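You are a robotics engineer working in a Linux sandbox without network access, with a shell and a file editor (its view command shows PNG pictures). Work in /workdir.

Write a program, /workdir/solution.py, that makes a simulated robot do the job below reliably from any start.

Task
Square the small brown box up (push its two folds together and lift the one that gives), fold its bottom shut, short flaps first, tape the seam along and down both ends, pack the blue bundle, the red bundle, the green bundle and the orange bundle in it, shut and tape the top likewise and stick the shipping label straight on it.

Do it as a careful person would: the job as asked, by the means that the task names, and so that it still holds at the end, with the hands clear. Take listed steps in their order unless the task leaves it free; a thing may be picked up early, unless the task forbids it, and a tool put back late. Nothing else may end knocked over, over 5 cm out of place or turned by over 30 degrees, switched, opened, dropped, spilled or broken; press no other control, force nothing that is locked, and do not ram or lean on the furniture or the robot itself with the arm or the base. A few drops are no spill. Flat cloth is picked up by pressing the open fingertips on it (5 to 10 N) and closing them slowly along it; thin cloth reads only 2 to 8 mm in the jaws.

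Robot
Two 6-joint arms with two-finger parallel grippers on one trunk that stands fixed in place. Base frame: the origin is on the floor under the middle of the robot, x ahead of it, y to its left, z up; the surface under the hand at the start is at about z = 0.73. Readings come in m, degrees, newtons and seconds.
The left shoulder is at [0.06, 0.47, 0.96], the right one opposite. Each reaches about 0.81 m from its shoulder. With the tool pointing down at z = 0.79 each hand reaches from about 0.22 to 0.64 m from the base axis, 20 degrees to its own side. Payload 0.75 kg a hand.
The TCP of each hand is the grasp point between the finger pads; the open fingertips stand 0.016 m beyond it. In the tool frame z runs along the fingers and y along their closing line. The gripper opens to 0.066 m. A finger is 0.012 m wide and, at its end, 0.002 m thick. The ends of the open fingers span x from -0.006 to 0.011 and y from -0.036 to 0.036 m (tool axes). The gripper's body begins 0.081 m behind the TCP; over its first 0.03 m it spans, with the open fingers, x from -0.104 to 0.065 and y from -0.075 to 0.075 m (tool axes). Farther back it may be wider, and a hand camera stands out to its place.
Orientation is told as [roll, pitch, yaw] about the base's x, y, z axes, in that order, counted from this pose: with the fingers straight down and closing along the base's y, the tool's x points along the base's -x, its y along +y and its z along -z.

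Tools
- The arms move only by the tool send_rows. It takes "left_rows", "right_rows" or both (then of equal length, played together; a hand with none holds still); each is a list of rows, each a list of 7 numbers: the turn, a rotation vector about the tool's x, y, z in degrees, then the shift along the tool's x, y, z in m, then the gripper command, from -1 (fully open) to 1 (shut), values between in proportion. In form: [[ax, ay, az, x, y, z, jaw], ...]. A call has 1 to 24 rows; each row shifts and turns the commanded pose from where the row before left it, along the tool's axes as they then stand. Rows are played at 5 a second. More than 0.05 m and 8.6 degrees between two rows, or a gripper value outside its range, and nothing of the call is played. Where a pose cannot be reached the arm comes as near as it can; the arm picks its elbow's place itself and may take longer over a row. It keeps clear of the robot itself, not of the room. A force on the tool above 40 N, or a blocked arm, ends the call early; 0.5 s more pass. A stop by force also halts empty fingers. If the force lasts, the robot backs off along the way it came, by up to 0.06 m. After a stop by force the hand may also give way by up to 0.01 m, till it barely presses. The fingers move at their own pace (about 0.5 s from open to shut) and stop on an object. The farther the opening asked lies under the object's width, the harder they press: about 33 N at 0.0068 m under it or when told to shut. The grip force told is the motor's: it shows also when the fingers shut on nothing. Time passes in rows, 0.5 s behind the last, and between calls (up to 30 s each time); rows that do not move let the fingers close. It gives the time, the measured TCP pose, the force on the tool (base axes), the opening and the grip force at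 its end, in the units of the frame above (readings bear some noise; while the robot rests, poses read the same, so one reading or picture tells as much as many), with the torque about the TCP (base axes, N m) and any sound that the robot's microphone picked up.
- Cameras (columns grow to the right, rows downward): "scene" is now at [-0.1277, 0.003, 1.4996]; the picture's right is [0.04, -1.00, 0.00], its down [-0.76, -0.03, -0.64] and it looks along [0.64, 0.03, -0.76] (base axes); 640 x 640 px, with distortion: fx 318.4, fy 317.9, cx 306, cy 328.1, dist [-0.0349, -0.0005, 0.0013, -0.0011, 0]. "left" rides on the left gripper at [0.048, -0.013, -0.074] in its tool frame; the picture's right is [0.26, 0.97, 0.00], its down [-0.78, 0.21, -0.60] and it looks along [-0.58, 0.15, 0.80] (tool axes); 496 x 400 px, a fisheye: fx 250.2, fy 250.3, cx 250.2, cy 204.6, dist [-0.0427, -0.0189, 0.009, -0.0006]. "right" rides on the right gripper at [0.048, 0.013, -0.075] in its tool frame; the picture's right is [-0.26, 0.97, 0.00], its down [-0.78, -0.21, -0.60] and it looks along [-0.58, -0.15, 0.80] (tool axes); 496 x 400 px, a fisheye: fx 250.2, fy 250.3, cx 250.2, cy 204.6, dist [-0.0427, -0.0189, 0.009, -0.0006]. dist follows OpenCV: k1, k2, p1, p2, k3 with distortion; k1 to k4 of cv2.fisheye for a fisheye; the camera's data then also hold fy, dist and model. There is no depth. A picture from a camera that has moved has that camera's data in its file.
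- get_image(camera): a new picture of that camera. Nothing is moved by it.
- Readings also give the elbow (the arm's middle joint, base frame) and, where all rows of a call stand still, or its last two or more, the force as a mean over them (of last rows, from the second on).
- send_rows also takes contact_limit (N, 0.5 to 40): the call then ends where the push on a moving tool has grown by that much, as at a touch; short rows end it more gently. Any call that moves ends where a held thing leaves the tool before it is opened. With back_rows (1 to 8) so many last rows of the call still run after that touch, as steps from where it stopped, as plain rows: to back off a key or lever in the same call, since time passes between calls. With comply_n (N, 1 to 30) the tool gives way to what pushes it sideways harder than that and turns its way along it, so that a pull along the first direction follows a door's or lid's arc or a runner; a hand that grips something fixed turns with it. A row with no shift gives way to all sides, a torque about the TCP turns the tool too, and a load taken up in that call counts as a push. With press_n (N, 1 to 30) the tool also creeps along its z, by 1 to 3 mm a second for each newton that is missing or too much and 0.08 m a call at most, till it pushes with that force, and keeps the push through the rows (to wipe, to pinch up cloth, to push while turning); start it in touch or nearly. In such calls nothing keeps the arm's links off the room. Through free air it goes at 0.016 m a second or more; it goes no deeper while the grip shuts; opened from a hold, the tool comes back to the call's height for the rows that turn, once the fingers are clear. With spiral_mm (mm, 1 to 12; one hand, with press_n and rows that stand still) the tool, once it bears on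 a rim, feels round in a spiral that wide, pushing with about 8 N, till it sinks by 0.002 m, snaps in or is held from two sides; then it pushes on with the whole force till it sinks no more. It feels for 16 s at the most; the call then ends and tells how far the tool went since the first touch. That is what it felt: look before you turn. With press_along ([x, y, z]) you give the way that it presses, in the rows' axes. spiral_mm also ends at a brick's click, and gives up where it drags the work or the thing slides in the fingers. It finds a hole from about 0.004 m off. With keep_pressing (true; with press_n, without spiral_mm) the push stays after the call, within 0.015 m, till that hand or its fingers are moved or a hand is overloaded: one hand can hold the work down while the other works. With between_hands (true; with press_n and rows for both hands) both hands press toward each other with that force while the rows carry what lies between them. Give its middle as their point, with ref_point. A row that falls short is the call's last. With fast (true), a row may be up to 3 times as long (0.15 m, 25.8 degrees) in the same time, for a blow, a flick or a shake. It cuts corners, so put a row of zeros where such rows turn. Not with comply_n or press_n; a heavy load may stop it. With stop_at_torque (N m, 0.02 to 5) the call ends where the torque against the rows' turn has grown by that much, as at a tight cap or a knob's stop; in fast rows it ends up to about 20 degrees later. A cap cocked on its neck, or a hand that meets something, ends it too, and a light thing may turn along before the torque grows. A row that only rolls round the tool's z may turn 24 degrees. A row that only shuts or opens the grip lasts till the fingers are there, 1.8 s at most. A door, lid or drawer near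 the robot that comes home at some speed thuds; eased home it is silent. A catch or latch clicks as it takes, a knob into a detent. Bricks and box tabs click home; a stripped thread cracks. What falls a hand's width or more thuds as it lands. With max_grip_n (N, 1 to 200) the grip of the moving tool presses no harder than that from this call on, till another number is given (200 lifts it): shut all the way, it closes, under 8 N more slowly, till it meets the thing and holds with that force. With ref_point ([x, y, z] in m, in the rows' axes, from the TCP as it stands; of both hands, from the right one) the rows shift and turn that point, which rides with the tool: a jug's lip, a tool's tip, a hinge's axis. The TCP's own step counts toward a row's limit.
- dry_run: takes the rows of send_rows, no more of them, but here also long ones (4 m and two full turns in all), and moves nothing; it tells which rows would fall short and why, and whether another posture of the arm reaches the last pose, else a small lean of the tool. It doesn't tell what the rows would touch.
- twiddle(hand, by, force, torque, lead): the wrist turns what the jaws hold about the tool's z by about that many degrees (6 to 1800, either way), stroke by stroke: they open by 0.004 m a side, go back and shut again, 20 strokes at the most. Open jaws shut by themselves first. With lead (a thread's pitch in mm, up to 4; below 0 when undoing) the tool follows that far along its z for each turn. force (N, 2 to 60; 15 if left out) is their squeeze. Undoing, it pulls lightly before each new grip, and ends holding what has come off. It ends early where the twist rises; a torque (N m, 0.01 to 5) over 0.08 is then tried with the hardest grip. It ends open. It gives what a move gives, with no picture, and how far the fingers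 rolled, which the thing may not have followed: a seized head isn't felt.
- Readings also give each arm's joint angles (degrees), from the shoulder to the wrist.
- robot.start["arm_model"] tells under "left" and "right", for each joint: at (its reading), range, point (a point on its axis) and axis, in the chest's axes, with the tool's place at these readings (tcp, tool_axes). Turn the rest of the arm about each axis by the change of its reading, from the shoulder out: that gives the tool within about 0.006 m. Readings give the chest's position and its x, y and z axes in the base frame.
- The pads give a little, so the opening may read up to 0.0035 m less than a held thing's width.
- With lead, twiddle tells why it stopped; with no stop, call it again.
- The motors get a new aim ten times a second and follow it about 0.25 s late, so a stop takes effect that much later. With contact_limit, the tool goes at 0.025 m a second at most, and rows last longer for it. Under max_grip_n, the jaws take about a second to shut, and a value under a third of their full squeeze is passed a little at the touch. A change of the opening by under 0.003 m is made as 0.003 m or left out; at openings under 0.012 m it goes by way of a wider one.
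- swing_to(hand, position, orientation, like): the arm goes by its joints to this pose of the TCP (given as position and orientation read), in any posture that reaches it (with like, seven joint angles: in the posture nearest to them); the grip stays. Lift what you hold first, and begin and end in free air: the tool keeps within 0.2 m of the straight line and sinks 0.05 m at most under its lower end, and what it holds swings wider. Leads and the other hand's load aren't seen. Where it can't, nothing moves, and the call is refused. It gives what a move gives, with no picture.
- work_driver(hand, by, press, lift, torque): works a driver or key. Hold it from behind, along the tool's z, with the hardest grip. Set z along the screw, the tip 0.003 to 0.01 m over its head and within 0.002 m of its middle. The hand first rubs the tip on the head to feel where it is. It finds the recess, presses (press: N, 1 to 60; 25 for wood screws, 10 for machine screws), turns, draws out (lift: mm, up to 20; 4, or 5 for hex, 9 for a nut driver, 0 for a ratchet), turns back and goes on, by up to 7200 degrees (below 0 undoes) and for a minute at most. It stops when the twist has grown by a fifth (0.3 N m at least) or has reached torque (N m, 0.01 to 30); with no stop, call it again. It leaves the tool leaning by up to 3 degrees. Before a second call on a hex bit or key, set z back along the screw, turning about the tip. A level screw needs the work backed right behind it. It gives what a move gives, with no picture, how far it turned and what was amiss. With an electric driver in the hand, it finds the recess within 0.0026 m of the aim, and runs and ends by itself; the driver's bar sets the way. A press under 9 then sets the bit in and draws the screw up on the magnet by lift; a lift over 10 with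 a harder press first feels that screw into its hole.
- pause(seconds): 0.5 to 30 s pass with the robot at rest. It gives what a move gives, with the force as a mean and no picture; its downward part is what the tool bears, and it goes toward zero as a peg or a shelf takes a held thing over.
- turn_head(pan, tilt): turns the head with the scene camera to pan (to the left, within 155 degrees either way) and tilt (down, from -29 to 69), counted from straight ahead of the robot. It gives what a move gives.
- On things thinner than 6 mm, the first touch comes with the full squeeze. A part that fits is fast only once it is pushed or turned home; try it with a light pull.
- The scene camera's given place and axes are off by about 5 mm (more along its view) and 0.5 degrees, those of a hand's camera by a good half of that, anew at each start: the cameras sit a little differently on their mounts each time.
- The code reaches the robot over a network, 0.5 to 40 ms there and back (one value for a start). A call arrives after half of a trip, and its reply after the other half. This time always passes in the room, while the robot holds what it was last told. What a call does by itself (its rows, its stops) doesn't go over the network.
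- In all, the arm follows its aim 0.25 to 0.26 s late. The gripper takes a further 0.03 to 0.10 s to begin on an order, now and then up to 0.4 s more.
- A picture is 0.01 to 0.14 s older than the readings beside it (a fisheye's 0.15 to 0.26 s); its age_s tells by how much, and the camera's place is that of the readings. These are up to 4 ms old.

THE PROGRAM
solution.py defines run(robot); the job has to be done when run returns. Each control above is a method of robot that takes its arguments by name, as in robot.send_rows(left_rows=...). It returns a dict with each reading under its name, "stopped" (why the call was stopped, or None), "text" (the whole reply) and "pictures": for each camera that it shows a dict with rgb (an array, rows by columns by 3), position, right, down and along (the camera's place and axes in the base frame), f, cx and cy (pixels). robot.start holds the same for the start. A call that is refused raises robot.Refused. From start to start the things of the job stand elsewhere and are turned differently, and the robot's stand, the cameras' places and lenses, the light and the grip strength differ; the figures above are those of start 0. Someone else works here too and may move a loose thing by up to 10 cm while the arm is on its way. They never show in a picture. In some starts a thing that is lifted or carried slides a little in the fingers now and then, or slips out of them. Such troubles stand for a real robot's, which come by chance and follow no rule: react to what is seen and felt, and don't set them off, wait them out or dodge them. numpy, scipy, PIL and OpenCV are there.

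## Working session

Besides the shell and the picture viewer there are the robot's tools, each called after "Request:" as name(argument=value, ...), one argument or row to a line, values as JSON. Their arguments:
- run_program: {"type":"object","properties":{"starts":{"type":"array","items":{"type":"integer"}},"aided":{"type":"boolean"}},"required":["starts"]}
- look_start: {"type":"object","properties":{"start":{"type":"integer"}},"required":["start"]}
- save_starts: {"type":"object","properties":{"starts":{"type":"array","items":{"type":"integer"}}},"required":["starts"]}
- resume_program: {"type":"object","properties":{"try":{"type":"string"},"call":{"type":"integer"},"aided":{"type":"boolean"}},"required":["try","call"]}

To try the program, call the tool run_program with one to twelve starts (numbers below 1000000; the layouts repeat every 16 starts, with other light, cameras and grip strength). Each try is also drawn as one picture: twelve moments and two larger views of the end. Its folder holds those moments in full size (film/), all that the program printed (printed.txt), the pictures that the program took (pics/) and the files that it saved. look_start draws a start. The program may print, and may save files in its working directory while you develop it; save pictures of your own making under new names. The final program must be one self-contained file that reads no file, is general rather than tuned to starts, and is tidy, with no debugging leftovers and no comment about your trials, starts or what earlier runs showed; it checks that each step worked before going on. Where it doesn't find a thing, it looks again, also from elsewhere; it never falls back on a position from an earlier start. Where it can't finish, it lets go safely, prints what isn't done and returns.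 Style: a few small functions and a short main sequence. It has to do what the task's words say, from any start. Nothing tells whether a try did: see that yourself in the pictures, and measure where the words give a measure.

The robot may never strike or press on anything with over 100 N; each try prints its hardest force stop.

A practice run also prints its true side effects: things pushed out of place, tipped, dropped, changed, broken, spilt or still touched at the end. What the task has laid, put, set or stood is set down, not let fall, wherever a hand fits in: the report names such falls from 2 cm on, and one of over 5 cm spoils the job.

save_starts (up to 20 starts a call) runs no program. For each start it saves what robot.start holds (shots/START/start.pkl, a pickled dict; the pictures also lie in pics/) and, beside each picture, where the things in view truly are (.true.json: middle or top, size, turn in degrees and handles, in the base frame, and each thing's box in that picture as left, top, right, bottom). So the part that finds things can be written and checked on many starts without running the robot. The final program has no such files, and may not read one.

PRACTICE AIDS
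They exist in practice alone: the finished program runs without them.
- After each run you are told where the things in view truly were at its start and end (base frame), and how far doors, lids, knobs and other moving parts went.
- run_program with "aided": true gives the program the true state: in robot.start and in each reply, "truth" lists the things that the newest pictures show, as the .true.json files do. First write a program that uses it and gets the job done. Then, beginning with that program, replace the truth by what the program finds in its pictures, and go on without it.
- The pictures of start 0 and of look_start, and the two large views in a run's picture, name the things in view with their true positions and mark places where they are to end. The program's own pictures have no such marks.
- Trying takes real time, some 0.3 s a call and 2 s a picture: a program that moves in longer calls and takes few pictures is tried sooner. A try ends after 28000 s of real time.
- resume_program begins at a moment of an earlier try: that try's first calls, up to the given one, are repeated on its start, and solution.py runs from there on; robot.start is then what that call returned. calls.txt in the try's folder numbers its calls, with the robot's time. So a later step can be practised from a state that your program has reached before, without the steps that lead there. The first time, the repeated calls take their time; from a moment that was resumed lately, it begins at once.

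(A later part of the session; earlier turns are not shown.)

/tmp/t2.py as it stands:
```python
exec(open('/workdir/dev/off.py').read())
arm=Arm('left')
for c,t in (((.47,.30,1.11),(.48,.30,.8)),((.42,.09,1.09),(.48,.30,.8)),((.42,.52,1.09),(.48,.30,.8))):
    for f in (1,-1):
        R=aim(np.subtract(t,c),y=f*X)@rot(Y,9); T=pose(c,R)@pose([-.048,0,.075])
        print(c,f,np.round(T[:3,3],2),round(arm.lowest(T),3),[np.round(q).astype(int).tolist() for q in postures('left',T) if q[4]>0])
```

```bash
cd /workdir; cat dev/vision.py dev/find.py
```

```text
def ramp(value, low, high):
    return np.clip((value - low) / (high - low), 0, 1)


def warm(r, g, b):
    hue = (g - b) / np.maximum(r - b, 1)
    return (r - b) / (r + 120) * ramp(hue, 0.15, 0.3) * ramp(hue, 1.3, 1.05) * (1 + ramp(g, 225, 255))


LIKENESS = {
    "card": lambda r, g, b: ramp(warm(r, g, b), 0.08, 0.36),
    "orange": lambda r, g, b: ramp(warm(r, g, b), 0.2, 0.48),
    "red": lambda r, g, b: ramp((r - 2 * g + b) / (r + 20), 0.05, 0.45) * (r > b),
    "green": lambda r, g, b: ramp((g - r) / (g + 20), -0.03, 0.2) * (g > b),
    "blue": lambda r, g, b: ramp((b - r) / (b + 20), 0.0, 0.35),
    "white": lambda r, g, b: ramp(cv2.morphologyEx(g, cv2.MORPH_CLOSE, np.ones((5, 5))), 90, 255),
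}


class View:
    """A picture with its camera."""

    def __init__(self, name, shot):
        self.name, self.fisheye, self.dist = name, shot["model"] == "fisheye", np.array(shot["dist"], float)
        self.tone, self.maps = cv2.GaussianBlur(shot["rgb"].astype(np.float32), (0, 0), 0.7), {}
        self.focus, self.centre = np.array([shot["f"], shot["fy"]]), np.array([shot["cx"], shot["cy"]])
        self.T = pose(shot["position"], aim(shot["along"], x=shot["right"]))

    def like(self, colour):
        if colour not in self.maps:
            self.maps[colour] = LIKENESS[colour](*cv2.split(self.tone + 1)).astype(np.float32)
        return self.maps[colour]

    def pixels(self, points, T=None):
        c, k = at(inv(self.T if T is None else T), points), self.dist
        x, y, off = c[..., 0], c[..., 1], np.hypot(c[..., 0], c[..., 1]) + 1e-12
        if self.fisheye:
            t = np.minimum(np.arctan2(off, c[..., 2]), 1.45)
            s = t * np.polyval([*k[3::-1], 1], t * t) / off
            return np.stack([x * s, y * s], -1) * self.focus + self.centre
        u, v = np.array([x, y]) / np.maximum(c[..., 2], 0.5 * off)
        r = u * u + v * v
        s = np.polyval([k[4], k[1], k[0], 1], r) + 2 * (k[2] * v + k[3] * u)
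        return np.stack([u * s + k[3] * r, v * s + k[2] * r], -1) * self.focus + self.centre

    def sample(self, image, points):
        return sample(image, self.pixels(points))


def sample(image, pixels):
    """The image's values at these places; naught outside of it."""
    flat = pixels.reshape(-1, 2).astype(np.float32)
    grid = np.vstack([flat, np.zeros((-len(flat) % 512, 2), np.float32)]).reshape(-1, 512, 2)
    out = cv2.remap(image, grid, None, cv2.INTER_LINEAR).reshape((-1,) + image.shape[2:])
    return out[:len(flat)].reshape(pixels.shape[:-1] + image.shape[2:])


def placed(T, blocks):
    """Shapes are lists of blocks, each a pose and three half sizes."""
    return [(T @ B, half) for B, half in blocks]


def depths(blocks, eye, rays):
    """How far each ray goes till it meets a block."""
    nearest = np.full(len(rays), np.inf)
    for B, half in blocks:
        o, d = at(inv(B), eye), rays @ B[:3, :3] + 1e-12
        middle, reach = (-o / d).T, np.abs(half / d).T
        enter, leave = (middle - reach).max(axis=0), (middle + reach).min(axis=0)
        nearest = np.where((enter < leave) & (enter > 0), np.minimum(nearest, enter), nearest)
    return nearest


def spots(blocks, index, local):
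    T = np.array([B for B, _ in blocks])[index]
    return np.einsum("nij,nj->ni", T[:, :3, :3], local) + T[:, :3, 3]


def ribs(blocks, step):
    """Points along the blocks' edges: the block, the place in it, and the edge's direction."""
    index, local, run = [], [], []
    for i, (B, half) in enumerate(blocks):
        for axis in range(3):
            count = int(2 * half[axis] / step + 0.5)
            if count:
                local.append(np.roll(corners((np.arange(count) + 0.5) * 2 / count - 1, (-1, 1), (-1, 1)), axis, axis=1) * half)
                index += [i] * 4 * count
                run += [B[:3, axis]] * 4 * count
    return np.array(index), np.vstack(local), np.array(run)


def outline(blocks, eye, others=(), step=0.01):
    """The points of the blocks' outline as seen from the eye, each with the direction out of it."""
    index, local, run = ribs(blocks, step)
    rays = spots(blocks, index, local) - eye
    far = np.linalg.norm(rays, axis=1)
    rays, side = rays / far[:, None], np.cross(run, rays)
    side /= np.linalg.norm(side, axis=1, keepdims=True) + 1e-9
    a, b = (depths(blocks, eye, rays + k * side) for k in (3e-4, -3e-4))
    side *= np.where(np.isinf(a), 1, -1)[:, None]
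    keep = (np.isinf(a) != np.isinf(b)) & (np.abs(np.minimum(a, b) - far) < 0.01)
    index, local, side, rays, far = (v[keep] for v in (index, local, side, rays, far))
    keep = np.isinf(depths(blocks, eye, rays + 0.015 * side)) & (depths(others, eye, rays + 0.01 * side) > far)
    return index[keep], local[keep], side[keep]


def edges(view, T, colour, blocks, others, reach):
    """Where, within reach (pixels) of the blocks' outline, the picture steps from the thing's colour to another."""
    index, local, side = outline(blocks, T[:3, 3], others)
    if not len(index):
        return (index, local, local[:, :2], local[:, :2]), 0
    points = spots(blocks, index, local)
    px = view.pixels(points, T)
    normal = view.pixels(points + 0.001 * side, T) - px
    normal /= np.linalg.norm(normal, axis=1, keepdims=True) + 1e-9
    offsets = np.arange(-reach - 5, reach + 5.1, 0.5)
    line = px[:, None] + offsets[:, None] * normal[:, None]
    like, tone = sample(view.like(colour), line), sample(view.tone, line)
    step = convolve1d(like, np.r_[-np.ones(8), 0, np.ones(8)] / 8, axis=1)
    change = np.linalg.norm(np.gradient(tone, axis=1), axis=2)
    score = np.maximum(step, 0) * change * np.exp(-(offsets / reach) ** 2)
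    rows, k = np.arange(len(px)), score[:, 10:-10].argmax(axis=1) + 10
    around = k[:, None] + np.arange(-4, 5)
    weights = change[rows[:, None], around] ** 2 + 1e-9
    target = px + normal * ((offsets[around] * weights).sum(axis=1) / weights.sum(axis=1))[:, None]
    inner, outer = tone[rows, k - 7].max(axis=1), tone[rows, k + 7].max(axis=1)
    shown = (inner > 45) & (outer > (10 if colour == "white" else 0.6 * inner))
    keep = shown & (step[rows, k] > 0.15)
    return (index[keep], local[keep], normal[keep], target[keep]), shown.sum()


def fit(model, guess, spread, views, colour, reaches, others=(), cameras=None):
    """Adjusts a model's numbers till its outline lies on the pictures' edges; also tells what share of it does."""
    names = sorted({view.name for view in views})
    count, cameras = len(guess), cameras or (lambda p: [view.T for view in views])
    guess, spread = np.r_[guess, [0.4] * len(names)], np.r_[spread, [0.5] * len(names)]
    p = guess

    def misses(p):
        blocks, bleed = model(p[:count]), dict(zip(names, p[count:]))
        return np.concatenate([((view.pixels(spots(blocks, index, local), T) - target) * normal).sum(axis=1) - bleed[view.name]
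                               for view, T, (index, local, normal, target) in zip(views, cameras(p[:count]), found)])
    for reach in reaches:
        blocks = model(p[:count])
        found, shown = zip(*(edges(view, T, colour, blocks, others, reach) for view, T in zip(views, cameras(p[:count]))))
        r = misses(p)
        J = np.column_stack([(misses(p + 0.01 * d) - r) / 0.01 for d in np.diag(spread)])
        for _ in range(3):
            w = 1 / (1 + (4 * r / reach) ** 2) / (0.5 * reach) ** 2
            p = p - spread * np.linalg.solve(J.T @ (w[:, None] * J) + np.eye(len(p)), J.T @ (w * r) + (p - guess) / spread)
            r = misses(p)
    return p[:count], np.sum(np.abs(r) < 1.5) / max(sum(shown), 25)


def slid(T, x, y, turn):
    """T, shifted on the table and turned about the upright through it."""
    return pose(T[:3, 3] + [x, y, 0], rot(Z, turn) @ T[:3, :3])


def search(view, colour, blocks, T, reach, turn, step):
    """Where near T, on a grid, the blocks' outline parts their colour from the rest best."""
    ticks = np.arange(-int(reach / step), int(reach / step) + 1) * step
    shifts, like, best = corners(ticks, ticks, 0), cv2.blur(view.like(colour), (3, 3)), (-np.inf, T)
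    for angle in np.arange(-turn, turn + 1, 6):
        shape = placed(slid(T, 0, 0, angle), blocks)
        index, local, side = outline(shape, view.T[:3, 3], step=2.5 * step)
        points = spots(shape, index, local) + shifts[:, None]
        score = np.tanh(5 * (view.sample(like, points - step * side) - view.sample(like, points + step * side))).mean(axis=1)
        if score.max() > best[0]:
            best = score.max(), slid(T, *shifts[score.argmax(), :2], angle)
    return best[1]


def place_of(views, colour, blocks, T, reach, turn, step):
    """The pose of a thing that rests on the table near T, and how well it fits."""
    T = search(views[0], colour, blocks, T, reach, turn, step)
    p, share = fit(lambda p: placed(slid(T, *p), blocks), [0, 0, 0], [0.02, 0.02, 8], views, colour, (8, 5, 3, 2))
    return slid(T, *p), share


TABLE, CARD, FLAP = 0.73, 0.0035, 0.082
HALF, HINGE = np.array([0.11, 0.0825]), (0.057, 0.061)
SHORT, LONG = 0, 1
LID, FOLD = HINGE[LONG] + CARD / 2, HALF.sum()
BUNDLE = np.array([0.147, 0.037, 0.1])
COLOURS = ("blue", "red", "green", "orange")
LABEL = [(pose(), np.array([0.057, 0.038, 0.0003]))]
FEEDER = [(pose([0.028, 0, -0.0375]), np.array([0.061, 0.06, 0.0375]))] + LABEL
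HANDLE = [(pose([-0.09, -0.017, 0]), np.array([0.063, *half])) for half in ((0.0105, 0.011), (0.0055, 0.016))]
HUB = [(pose([0.04, 0.01, 0.025], rot(Z, a)), np.array([0.037, 0.0066, 0.001])) for a in range(0, 180, 20)]
GUN = HANDLE + [(pose([0.04, 0.01, 0]), np.array([0.052, 0.052, 0.029])), (pose([0.075, -0.035, 0]), np.array([0.079, 0.028, 0.029]))]
SURVEY = np.array([[-4, -29, 142, 64, 60, 48], [54, 11, 88, 0, 49, -30], [76, 22, 70, -24, 94, 33], [8, 31, 57, 30, 107, -42], PARKED], float)
OVER_BUNDLES = np.array([[-11, -2, 100, 30, 79, -102], [30, 23, 65, -9, 95, -60], [49, 36, 43, -27, 113, 128], PARKED], float)


def panels(opening, upper, lower):
    """The box's walls and flaps as blocks in its own frame."""
    slant, blocks = rot(Z, opening) @ X, []
    for i, (kind, side) in enumerate(((SHORT, 1), (SHORT, -1), (LONG, 1), (LONG, -1))):
        run, centre = ((slant, HALF[0] * X), (-X, HALF[1] * slant))[kind]
        R = aim(Z, y=side * np.cross(run, Z))
        middle = side * centre + R[:, 1] * CARD / 2
        blocks.append((pose(middle, R), np.array([HALF[1 - kind], CARD / 2, HINGE[kind]])))
        for end, flaps in ((1, upper), (-1, lower)):
            F = R @ rot(X, end * flaps[i])
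            blocks.append((pose(middle + end * (HINGE[kind] * Z + FLAP / 2 * F[:, 2]), F), np.array([HALF[1 - kind] - 0.002, CARD / 2, FLAP / 2])))
    return blocks


class Box:
    """The box at rest on the table: the angle between its walls and those of its flaps, in the order +x, -x, +y, -y.

    Its x runs along the seam to the left, its z through the upper end, which faces the robot while the box lies."""

    def __init__(self, T, opening=90.0, upper=(0,) * 4, lower=(0,) * 4):
        self.opening, self.upper, self.lower = opening, np.array(upper, float), np.array(lower, float)
        self.shape = panels(opening, self.upper, self.lower)
        self.T = shifted(T, (TABLE - min(B[2, 3] - np.abs(B[2, :3]) @ half for B, half in placed(T, self.shape))) * Z)
        self.blocks = placed(self.T, self.shape)

    def but(self, **changes):
        return Box(**{"T": self.T, "opening": self.opening, "upper": self.upper, "lower": self.lower, **changes})


def lying(x, y, az=90):
    return pose([x, y, TABLE], rot(Z, az) @ rot(X, -90))


def look(rig, *cameras):
    rig.call("pause", seconds=0.5)
    views = [View(name, rig.call("get_image", camera=name)["pictures"][name]) for name in cameras]
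    for view in views:
        if view.name in HANDS:
            view.q = rig.joints(view.name)
            view.T = rig.pose(view.name) @ rig.mount.setdefault(view.name, inv(rig.reading(view.name)) @ view.T)
        else:
            view.T = rig.mount.setdefault(view.name, view.T)
    return views


def survey(rig, h, stations):
    views = []
    for q in stations:
        rig.travel(h, q)
        views += look(rig, h)
    return views


def twist(v):
    return pose(v[:3], turned(np.radians(v[3:])))


def find_box(views, box, reach=0.12, turn=24):
    """The box as it is seen round about where it is thought to be, and what share of its outline fits."""
    def adjusted(T):
        def changed(p):
            return Box(slid(T, *p[:3]), box.opening + p[3], box.upper + p[4:], box.lower)
        spread = [0.02, 0.02, 8] + [1e-3 if box.opening < 5 else 5] * 5
        p, share = fit(lambda p: changed(p).blocks, np.zeros(8), spread, views, "card", (8, 5, 3, 2))
        return changed(p), share
    return max(map(adjusted, (box.T, search(views[0], "card", box.shape, box.T, reach, turn, 0.012))), key=lambda found: found[1])


def calibrate(rig, views, box):
    """Finds the joints' offsets and the cameras' places from pictures of the flat box, and corrects the views."""
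    def settings(p):
        return {"scene": (None, rig.mount["scene"] @ twist(p[3:9])), "left": (p[9:15], rig.mount["left"] @ twist(p[15:21])),
                "right": (p[21:27], rig.mount["right"] @ twist(p[27:33]))}

    def cameras(p):
        now = settings(p)
        return [links(v.name, v.q + now[v.name][0])[2] @ now[v.name][1] if v.name in HANDS else now[v.name][1] for v in views]
    spread = [0.02, 0.02, 4] + [0.004, 0.004, 0.007, 0.5, 0.5, 0.5] + 2 * [1.5, 0.6, 0.6, 4, 3, 4, 0.003, 0.003, 0.003, 0.3, 0.3, 0.3]
    p, share = fit(lambda p: placed(slid(box.T, *p[:3]), box.shape), np.zeros(33), spread, views, "card", (30, 20, 10, 5, 3, 2), cameras=cameras)
    if share < 0.6:
        return None
    for view, T in zip(views, cameras(p)):
        view.T = T
    for name, (offset, mount) in settings(p).items():
        rig.mount[name] = mount
        if name in HANDS:
            rig.arm[name].correct(offset)
    return box.but(T=slid(box.T, *p[:3]))


def plan(z, cell):
    """A level grid over the table's left half."""
    x, y = np.meshgrid(np.arange(0.15, 0.85, cell), np.arange(-0.1, 0.7, cell), indexing="ij")
    return np.dstack([x, y, np.full(x.shape, z)])


def table_corner(view):
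    """The x of the table's near edge and the y of its left edge."""
    grid = plan(TABLE, 0.004)
    grey = view.sample(view.tone[..., 1], grid)
    top = grey > 0.72 * np.percentile(grey[20:, :120], 70)
    near = grid[np.argmax(top[:, 40:125], axis=0), 0, 0]
    left = grid[0, -1 - np.argmax(top[45:160, ::-1], axis=1), 1]
    return np.median(near), np.median(left)


def wires(views):
    """How much of the bindings' fine dark pattern the views show at the height of the bundles' tops."""
    grid, found, told = plan(TABLE + BUNDLE[2], 0.002), 0, 0.1
    for view in views:
        tone = view.sample(view.tone, grid)
        grey = tone.max(axis=2)
        paper = cv2.morphologyEx(grey, cv2.MORPH_CLOSE, np.ones((5, 5)))
        seen = view.sample(cv2.erode(cv2.dilate(view.tone.max(axis=2), np.ones((9, 9))), np.ones((13, 13))), grid) > 80
        trust = seen * ((view.T[2, 3] - grid[..., 2]) / np.linalg.norm(grid - view.T[:3, 3], axis=2)) ** 3
        found = found + trust * ramp((paper - grey) / (paper + 20), 0.01, 0.12) * ramp(tone.min(axis=2) / (grey + 1), 0.65, 0.8) * (paper > 90)
        told = told + trust
    return (found / told).astype(np.float32)


def frame(half, step):
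    """Points just inside of a rectangle and just outside of it."""
    ticks = np.array([[a, b] for t in np.linspace(-0.85, 0.85, 5) for a, b in ((t, 1), (t, -1), (1, t), (-1, t))])
    return np.array([ticks * (half - step), ticks * (half + step)])


def likely_bundles(views, pattern, middle, reach, turns, step):
    """For each colour the best score on a grid of poses, and that pose."""
    ticks = np.arange(-reach, reach + step / 2, step)
    places, pattern = middle + corners(ticks, ticks, 0), cv2.GaussianBlur(pattern, (0, 0), step / 0.004)
    colours = [np.dstack([view.like(colour) for colour in COLOURS]) for view in views]
    face = np.insert(frame(BUNDLE[::2] / 2, max(step, 0.004)), 1, 0, axis=2)
    rows, rim = corners(np.linspace(-0.07, 0.07, 15), (-0.012, 0, 0.012), 0), np.insert(frame(BUNDLE[:2] / 2, 0.003 + step / 2)[1], 2, 0, axis=1)
    scores = []
    for R in (rot(Z, turn) for turn in turns):
        on, off = (sample(pattern, ((places[:, None] + p @ R.T)[..., 1::-1] - [-0.1, 0.15]) / 0.002).mean(axis=1) for p in (rows, rim))
        covers = 0
        for view, like in zip(views, colours):
            near = places + np.sign((view.T[:3, 3] - places) @ R[:, 1])[:, None] * R[:, 1] * BUNDLE[1] / 2
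            covers = covers + np.tanh(3 * -np.diff(view.sample(like, near[:, None, None] + face @ R.T), axis=1)[:, 0]).mean(axis=1)
        scores.append((0.15 + on - 0.7 * off)[:, None] * np.maximum(covers / len(views) + 0.05, 0))
    best = [np.unravel_index(s.argmax(), s.shape) + (s.max(),) for s in np.moveaxis(scores, 2, 0)]
    return {colour: (pose(places[j], rot(Z, turns[i])), score) for colour, (i, j, score) in zip(COLOURS, best)}


def bundle_near(views, pattern, colour, T):
    for reach, turn, step in ((0.02, 3, 0.004), (0.0045, 1, 0.0015)):
        T, score = likely_bundles(views, pattern, T[:3, 3], reach, heading(T) + turn * np.arange(-4, 5), step)[colour]
    return T, score


def find_bundles(views, colours):
    """The poses of these bundles, where they stand on the table, each with its score."""
    pattern = wires(views)
    rough = likely_bundles(views, pattern, np.array([0.5, 0.3, TABLE + BUNDLE[2] / 2]), 0.3, np.arange(0, 180, 12), 0.012)
    return {colour: bundle_near(views, pattern, colour, rough[colour][0]) for colour in colours}


def find_label(views, near=None):
    """The label on its feeder; its x points from the free end to the other."""
    return place_of(views, "white", LABEL, *((pose([0.48, -0.32, 0.805]), 0.2, 42) if near is None else (near, 0.12, 24)), 0.008)


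def find_gun(views, near=None):
    return place_of(views, "red", HANDLE + HUB, *((pose([0.46, -0.45, 0.759]), 0.2, 60) if near is None else (near, 0.12, 30)), 0.008)
```

```bash
cd /workdir; cat dev/s1.py; cat dev/devtools.py dev/t3.py dev/t2.py dev/build.sh
```

```text
def tip(p, R, aside=0.0):
    """The tool with the end of its fingers at p; with aside, of the finger that stands so far along its y."""
    return pose(np.asarray(p, float) - R @ [0.003, aside, 0.016], R)


def leaning(toward, deg):
    """The fingers' direction when the hand leans this far from upright toward a level direction."""
    return -unit(toward) * np.sin(np.radians(deg)) - Z * np.cos(np.radians(deg))


def jaw_for(opening):
    return float(np.clip(1 - opening / 0.033, -1, 1))


def near(A, B, shift, turn):
    return np.all(np.less(gap(A, B), [shift, turn]))


def easiest(h, ways, enough=14):
    """The first of these ways that leaves the arm's joints enough room, or else the roomiest."""
    tried = []
    for way in ways:
        tried.append((branch(h, way)[0], way))
        if tried[-1][0] >= enough:
            break
    return max(tried, key=lambda t: t[0])[1]


def park(rig, *hands):
    for h in hands or HANDS:
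        rig.travel(h, PARKED)


def rise(rig, height, *hands):
    rig.relax(*hands)
    rig.move(speed=0.08, **{h: rig.arm[h].drawn_in(shifted(rig.goal(h), height * Z)) for h in hands})


def seek(rig, h, what, finder):
    """What the finder sees in the scene picture or, failing that, in the pictures of a hand as well."""
    views = look(rig, "scene")
    found, share = finder(views)
    if share < 0.55:
        views = survey(rig, h, SURVEY)[::-1]
        views = look(rig, "scene") + views
        found, share = max((finder(views[i:] + views[:i]) for i in range(len(views))), key=lambda f: f[1])
    if share < 0.4:
        raise Failed(f"the {what} was not found")
    return found


def locate(rig, seen, **changes):
    """Finds the box, which should have changed like this since it was last seen."""
    park(rig)
    seen.box = seek(rig, "left", "box", lambda views: find_box(views, seen.box.but(**changes)))
    for arm in rig.arm.values():
        arm.clear = max(0.965, rim(seen.box.blocks)[:, 2].max() + 0.03)
    return seen.box


def reach_for_box(rig, seen, planner):
    """Brings the hands to the beginning of their ways round the box; anew if it is moved meanwhile."""
    for _ in range(3):
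        ways = planner(seen.box.T)
        for h, way in ways.items():
            rig.enter(h, way)
        rig.settle(*ways)
        box, share = find_box(look(rig, "scene"), seen.box)
        if share < 0.5 or near(box.T, seen.box.T, 0.008, 4):
            return ways
        locate(rig, seen)
    raise Failed("the box does not stay in its place")


def take_bearings(rig):
    """Calibrates arms and cameras on the flat box and finds the things of the job."""
    for h in HANDS:
        rig.swing(h, PARKED)
    rig.grip(left=-1, right=-1)
    rig.call("turn_head", pan=0, tilt=52)
    for _ in range(3):
        views = look(rig, "scene")
        box = find_box(views, Box(lying(0.43, -0.05), 2), 0.2, 42)[0]
        views += survey(rig, "left", SURVEY) + survey(rig, "right", SURVEY)
        box = near(find_box(look(rig, "scene"), box)[0].T, box.T, 0.003, 1) and calibrate(rig, views, box)
        if box:
            seen = SimpleNamespace(box=box, table=table_corner(views[0]), bundles={})
            seen.label, seen.gun = seek(rig, "right", "label", find_label), seek(rig, "right", "tape gun", find_gun)
            survey_bundles(rig, seen, COLOURS, views[1:1 + len(SURVEY)])
            return seen
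    raise Failed("the flat box was not found")


def survey_bundles(rig, seen, colours, views=()):
    views = [*views, *survey(rig, "left", OVER_BUNDLES), *look(rig, "scene")]
    found = find_bundles(views, colours)
    seen.bundles = {colour: T for colour, (T, score) in found.items()}


def rim(blocks):
    return spots(blocks, *ribs(blocks, 0.025)[:2])


def spacing(points, blocks):
    """The least level distance from the points to upright blocks; below naught inside of one."""
    least = np.inf
    for B, half in blocks:
        d = np.abs(at(inv(B), points)[..., :2]) - half[:2]
        least = np.minimum(least, (np.linalg.norm(np.maximum(d, 0), axis=-1) + np.minimum(d.max(axis=-1), 0)).min(axis=-1))
    return least


def level(T):
    """An upright frame on the table under the box, with y along the box's x."""
    return pose([*T[:2, 3], TABLE], rot(Z, heading(T) - 90))


BUNDLE_GRIP = pose([-0.008, 0, 0.05], aim(leaning(X, 14), x=X))


def grasp_way(T):
    """The left hand's way down on a standing bundle; for a far one the hand leans toward its shoulder."""
    def way(turn, roll):
        B = slid(T, 0, 0, turn)
        G = B @ BUNDLE_GRIP
        G = pose(G[:3, 3], rot(B[:3, 0], roll * np.sign(B[:3, 1] @ (T[:3, 3] - shoulder("left")))) @ G[:3, :3])
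        return [G @ pose([0, 0, -0.06]), G, shifted(G, 0.03 * Z)]
    turns = sorted((0, 180), key=lambda turn: slid(T, 0, 0, turn)[:3, 0] @ (T[:3, 3] - shoulder("left") + 0.2 * Y))
    return easiest("left", (way(turn, roll) for roll in (0, 8, 16, 24) for turn in turns))


def take_bundle(rig, seen, colour):
    """Grips a bundle from above."""
    for _ in range(4):
        rig.grip(left=jaw_for(0.06))
        rig.enter("left", grasp_way(seen.bundles[colour]))
        views = look(rig, "left", "scene")
        T, score = bundle_near(views, wires(views), colour, seen.bundles[colour])
        if near(T, seen.bundles[colour], 0.015, 8):
            way = grasp_way(seen.bundles[colour])
            rig.move(left=way[0])
            rig.settle("left")
            rig.move(speed=0.06, left=way[1])
            rig.grip(left=1)
            if abs(rig.opening("left") - 0.036) < 0.005:
                return
            release(rig)
        survey_bundles(rig, seen, list(seen.bundles))
    raise Failed(f"the {colour} bundle could not be taken")


def release(rig):
    rig.grip(left=jaw_for(0.05))
    rig.relax("left")
    rig.arm["left"].held = np.zeros((0, 3))
    rig.move(speed=0.06, left=rig.goal("left") @ pose([0, 0, -0.04]))


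def free_spot(seen, colour, kept_clear):
    """The nearest free place for a bundle, and how high it has to be lifted on the straight way there."""
    T, (front, left) = seen.bundles[colour], seen.table
    others = [(B, BUNDLE / 2) for name, B in seen.bundles.items() if name != colour]
    shifts, spots = corners(np.arange(0.28, 0.63, 0.01), np.arange(0.1, left - 0.03, 0.01), T[2, 3]) - T[:3, 3], []
    for turn in (0, 15, -15, 30, -30, 60, -60, 90):
        way = [rim([(slid(T, 0, 0, s * turn), BUNDLE * [0.5, 0.5, 0])]) + s * shifts[:, None] for s in np.linspace(0, 1, 6)]
        room = [spacing(points, others + [(level(seen.box.T), [0.143, FOLD])]) for points in way]
        lifts = np.where(np.min(room, axis=0) < min(room[0][0] - 0.001, 0.012), 0.12, 0.008)
        lack = np.sum(np.maximum([0.032 - spacing(way[-1], others), 0.015 - room[-1], 0.003 - spacing(way[-1], kept_clear),
                                  front - 0.02 - way[-1][..., 0].min(axis=1), way[-1][..., 1].max(axis=1) - left - 0.02], 0), axis=0)
        cost = np.linalg.norm(shifts, axis=1) + abs(turn) / 1000 + 2 * lifts + 50 * lack
        spots.append((cost.min(), slid(T, *shifts[cost.argmin(), :2], turn), lifts[cost.argmin()]))
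    return min(spots, key=lambda spot: spot[0])[1:]


def move_aside(rig, seen, colour, kept_clear):
    take_bundle(rig, seen, colour)
    T, (goal, lift) = seen.bundles[colour], free_spot(seen, colour, kept_clear)
    grip = inv(T) @ rig.goal("left")
    rig.arm["left"].load = 2.5 * Z
    rig.move(speed=0.08, left=[shifted(B, lift * Z) @ grip for B in (T, blend(T, goal, 0.5), goal)])
    rig.settle("left")
    rig.relax("left")
    rig.move(speed=0.05, left=goal @ grip)
    release(rig)
    seen.bundles[colour] = goal


HOOK = -0.025


def squaring_room(T):
    """The room that the flat box and the hands at its folds need."""
    return placed(level(T), [(pose(), [0.155, FOLD + 0.012]), (pose([0, FOLD, 0]), [0.095, 0.09]), (pose([HOOK + 0.005, 0.03, 0]), [0.04, FOLD + 0.105])])


def drag(rig, seen, goal):
    """Slides the flat box over the table under the fingertips."""
    def planner(T):
        holds = {h: tip([0, -0.1 * SIDE[h], 0.011], rot(X, 12 * SIDE[h]) @ DOWN) for h in HANDS}
        places = [shifted(level(T), 0.05 * Z)] + [blend(level(T), level(goal), s) for s in (0, 0.5, 1)]
        return {h: [P @ holds[h] for P in places] for h in HANDS}
    rig.grip(left=1, right=1)
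    ways = reach_for_box(rig, seen, planner)
    for h, way in ways.items():
        rig.arm[h].load = -5 * Z
    rig.move(speed=0.05, **{h: way[1] for h, way in ways.items()})
    for h, way in ways.items():
        rig.arm[h].load = -5 * Z + 2 * unit(way[3][:3, 3] - way[1][:3, 3])
    rig.move(**{h: way[1] for h, way in ways.items()})
    rig.move(speed=0.05, spin=15, **{h: way[2:] for h, way in ways.items()})
    rise(rig, 0.05, *HANDS)


def make_room(rig, seen):
    """Sets bundles aside and slides the flat box till the hands have room at both folds."""
    for _ in range(5):
        feeder = rim(placed(seen.label, FEEDER))
        goal = next(T for T in (lying(0.4, y) for y in np.arange(-0.08, 0.3, 0.005)) if spacing(feeder, squaring_room(T)) > 0.008)
        room = squaring_room(goal) + [(pose([0.4, 0, 0]), [0.2, 0.17])]
        for colour in sorted(seen.bundles, key=lambda colour: -seen.bundles[colour][1, 3]):
            if spacing(rim([(seen.bundles[colour], BUNDLE / 2)]), room) < 0:
                move_aside(rig, seen, colour, room)
        if near(level(locate(rig, seen).T), level(goal), 0.01, 2.5):
            return
        drag(rig, seen, goal)
    raise Failed("no room could be made round the box")


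OPENING = ((0, 12, 28), (0, 25, 28), (2, 25, 28), (6, 25, 28), (11, 23, 28), (16, 21, 28), (22, 18, 28), (30, 14, 28), (40, 10, 28),
           (50, 7, 30), (60, 5, 34), (70, 4, 39), (80, 3, 42))


def at_folds(flat, angle, heights, roll=28, spare=0.0):
    """The left hand's shut tips against the fold that stays down, the right hand's outer pad on the one that rises."""
    cos, last, sin = *np.cos(np.radians([angle, min(angle, 80)])), np.sin(np.radians(angle))
    left = [HOOK, FOLD - 2 * HALF[1] * (1 - last) + spare, heights["left"] + 0.008 * sin]
    right = [HOOK, 2 * HALF[1] * (last - cos) - FOLD - spare, heights["right"] + 2 * HALF[1] * sin]
    return {"left": flat @ tip(left, rot(X, -roll) @ DOWN, -0.002), "right": flat @ tip(right, rot(X, 14) @ DOWN, -0.033)}


def lift_fold(rig, flat, heights, steps):
    """Pushes the folds together while the right one is led along its arc; tells how far apart they are then."""
    for angle, force, roll in steps:
        for h in HANDS:
            rig.arm[h].load = force * SIDE[h] * flat[:3, :3] @ rot(X, -0.4 * angle) @ Y
        rig.move(speed=0.03, **at_folds(flat, angle, heights, roll))
    return np.linalg.norm(at(rig.pose("left"), [0, -0.002, 0.016]) - at(rig.pose("right"), [0, -0.033, 0.016]))


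def hook_folds(rig, seen, height):
    """Feels for the table beside the folds and sets the fingers against them; tells the heights to work at."""
    def beside(T, z):
        return at_folds(level(T), 0, dict.fromkeys(HANDS, z), spare=0.01)
    rig.grip(left=1, right=-1)
    reach_for_box(rig, seen, lambda T: {h: [beside(T, z)[h] for z in (0.04, 0)] for h in HANDS})
    rig.move(speed=0.03, **beside(seen.box.T, -0.005))
    heights = {h: rig.pose(h)[2, 3] - T[2, 3] + (height if h == "right" else -0.001) for h, T in beside(seen.box.T, 0).items()}
    rig.move(speed=0.03, **at_folds(level(seen.box.T), 0, heights, spare=0.006))
    rig.settle("right", within=0.001)
    rig.move(speed=0.02, **at_folds(level(seen.box.T), 0, heights, spare=-0.002))
    return heights


def square_up(rig, seen):
    """Pushes the folds together, lifts the one that gives and bends the box past square, so that it stays open."""
    for height in (0.0108, 0.012, 0.0095, 0.0108, 0.013):
        make_room(rig, seen)
        heights, flat = hook_folds(rig, seen, height), level(seen.box.T)
        if 0.012 < lift_fold(rig, flat, heights, OPENING[:2]) - lift_fold(rig, flat, heights, OPENING[2:9]) < 0.045:
            break
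        lift_fold(rig, flat, heights, [(angle, 8, roll) for angle, _, roll in OPENING[8::-2]])
        rig.relax(*HANDS)
        rig.move(speed=0.04, **at_folds(flat, 0, heights, spare=0.012))
    else:
        raise Failed("the box does not open")
    lift_fold(rig, flat, heights, OPENING[9:])
    rig.relax(*HANDS)
    heights["right"] -= 0.021
    shear = [at_folds(flat, angle, heights)["right"] for angle in (82, 90, 100, 110, 120, 130)]
    rig.move(speed=0.03, right=shear[0])
    rig.move(speed=0.04, left=shifted(rig.goal("left"), 0.025 * Y + 0.005 * Z))
    park(rig, "left")
    rig.move(speed=0.05, right=shear[1:])
    rig.call("pause", seconds=8)
    rig.move(speed=0.05, right=shear[:0:-1])
    rise(rig, 0.05, "right")
    locate(rig, seen, T=shifted(seen.box.T, flat[:3, 1] * (2 * HALF[1] * np.cos(np.radians(80)) - HALF[1])), opening=90)

import pickle, os, time, sys, builtins, glob, traceback
np.set_printoptions(precision=4, suppress=True, linewidth=200)
def print(*a):
    with open('out.txt', 'a') as f: builtins.print(*a, file=f)
_call, _play = Rig.call, Rig.play
def _dump(self):
    e = getattr(self, '_entry', None)
    if e is None: return
    e['arm'] = {h: dict(self.arm[h].__dict__) for h in HANDS}
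    e['mount'] = dict(self.mount)
    with open('log.pkl', 'ab') as f: pickle.dump(e, f)
    self._entry = None
def _pack(seen):
    return None if seen is None else {k: (dict(BOX=1,T=v.T,opening=v.opening,upper=v.upper,lower=v.lower) if isinstance(v, Box) else v) for k, v in seen.__dict__.items()}
def _unpack(d):
    return None if d is None else SimpleNamespace(**{k: (Box(v['T'],v['opening'],v['upper'],v['lower']) if isinstance(v, dict) and 'BOX' in v else v) for k, v in d.items()})
def _logged(self, name, **args):
    _dump(self)
    f, stack, seen = sys._getframe(1), [], None
    while f and f.f_code.co_name != 'run':
        stack.append(f.f_code.co_name); seen = f.f_locals.get('seen', seen); f = f.f_back
    try: reply = _call(self, name, **args)
    except self.robot.Refused as x:
        print('   REFUSED', getattr(self, 'n', 0), name, str(x)[:120]); raise
    self.n = getattr(self, 'n', 0) + 1
    e = dict(n=self.n, name=name, args=args, read={k: v for k, v in self.read.items() if k not in ('pictures', 'arm_model')}, stack=stack[::-1], seen=pickle.dumps(_pack(seen)))
    if name == 'get_image': e['pic'] = reply['pictures'][args['camera']]; e['camera'] = args['camera']
    self._entry = e
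    where = '/'.join(stack[::-1][:3])
    if reply['stopped']: print('   STOP', self.n, where, reply['stopped'][:80])
    for l in reply.get('text', '').split('\n'):
        if 'heard' in l and not ('rip' in l and 'snap' not in l and 'thud' not in l): print('   SOUND', self.n, where, l[:60])
        if 'out of reach' in l or 'leant' in l or 'slid' in l: print('   NOTE', self.n, where, l.replace('approached as far as the arm can','')[:130])
    if not ((reply['stopped'] or 'out of reach' in reply['text']) and name == 'send_rows'): _dump(self)
    return reply
def _played(self, *a, **k):
    try: return _play(self, *a, **k)
    finally: _dump(self)
Rig.call, Rig.play = _logged, _played
def resume(robot, run=None, n=None):
    "restores the state of the try that was resumed; finds the call by the robot's time if n is not given"
    r = Rig(robot); start = os.getcwd().split('_start')[-1]
    path = f'/workdir/runs/{run}_start{start}/log.pkl' if os.path.exists(f'/workdir/runs/{run}_start{start}/log.pkl') else glob.glob(f'/workdir/runs/{run}*/log.pkl')[0]
    f = open(path, 'rb')
    while True:
        e = pickle.load(f)
        with open('log.pkl', 'ab') as g: pickle.dump({k: v for k, v in e.items() if k != 'pic'}, g)
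        if e['n'] == n: break
    for h in HANDS: r.arm[h].__dict__.update(e['arm'][h]); r.arm[h].told_jaw=r.arm[h].jaw; r.arm[h].lead=(r.arm[h].load,r.arm[h].trim)
    r.mount = e['mount']; r.n = n
    r.read = {**e['read'], **robot.start}
    print('RESUMED', n)
    return r, _unpack(pickle.loads(e['seen']))
def guarded(f):
    def run(robot):
        try: f(robot)
        except Exception as x: print('EXC', repr(x)[:200], '<-', ' '.join(f"{t.name}:{t.lineno}" for t in traceback.extract_tb(x.__traceback__)[1:]))
    return run
@guarded
def run(robot):
    rig = Rig(robot)
    seen = take_bearings(rig)
    square_up(rig, seen)
    stand_up(rig, seen, taping_place(seen, TUBE))
    shut_bottom(rig, seen)
    tape_seam(rig, seen)
    turn_over(rig, seen, resting(0.36, 0.03, 90, 0, LID))
    for colour, slot in zip(COLOURS, SLOTS):
        pack(rig, seen, colour, slot)
    shift_open_box(rig, seen, taping_place(seen, LID), 10)
    shut_top(rig, seen)
    tape_seam(rig, seen)
    stick_label(rig, seen)
    print('DONE')
@guarded
def run(robot):
    rig, seen = resume(robot,'072',321)
    T = rig.goal('right'); rig.arm['right'].load = 4*Z
    for i in range(1,13):
        rig.move(speed=.05, right=shifted(T, .008*i*Z))
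        if i%2==0: look(rig,'right')
#!/bin/bash
# usage: build.sh part1 part2 ... (names in dev/)
cd /workdir/dev; cat $(for p in "$@"; do echo $p.py; done) > ../solution.py; python3 -m py_compile ../solution.py
```

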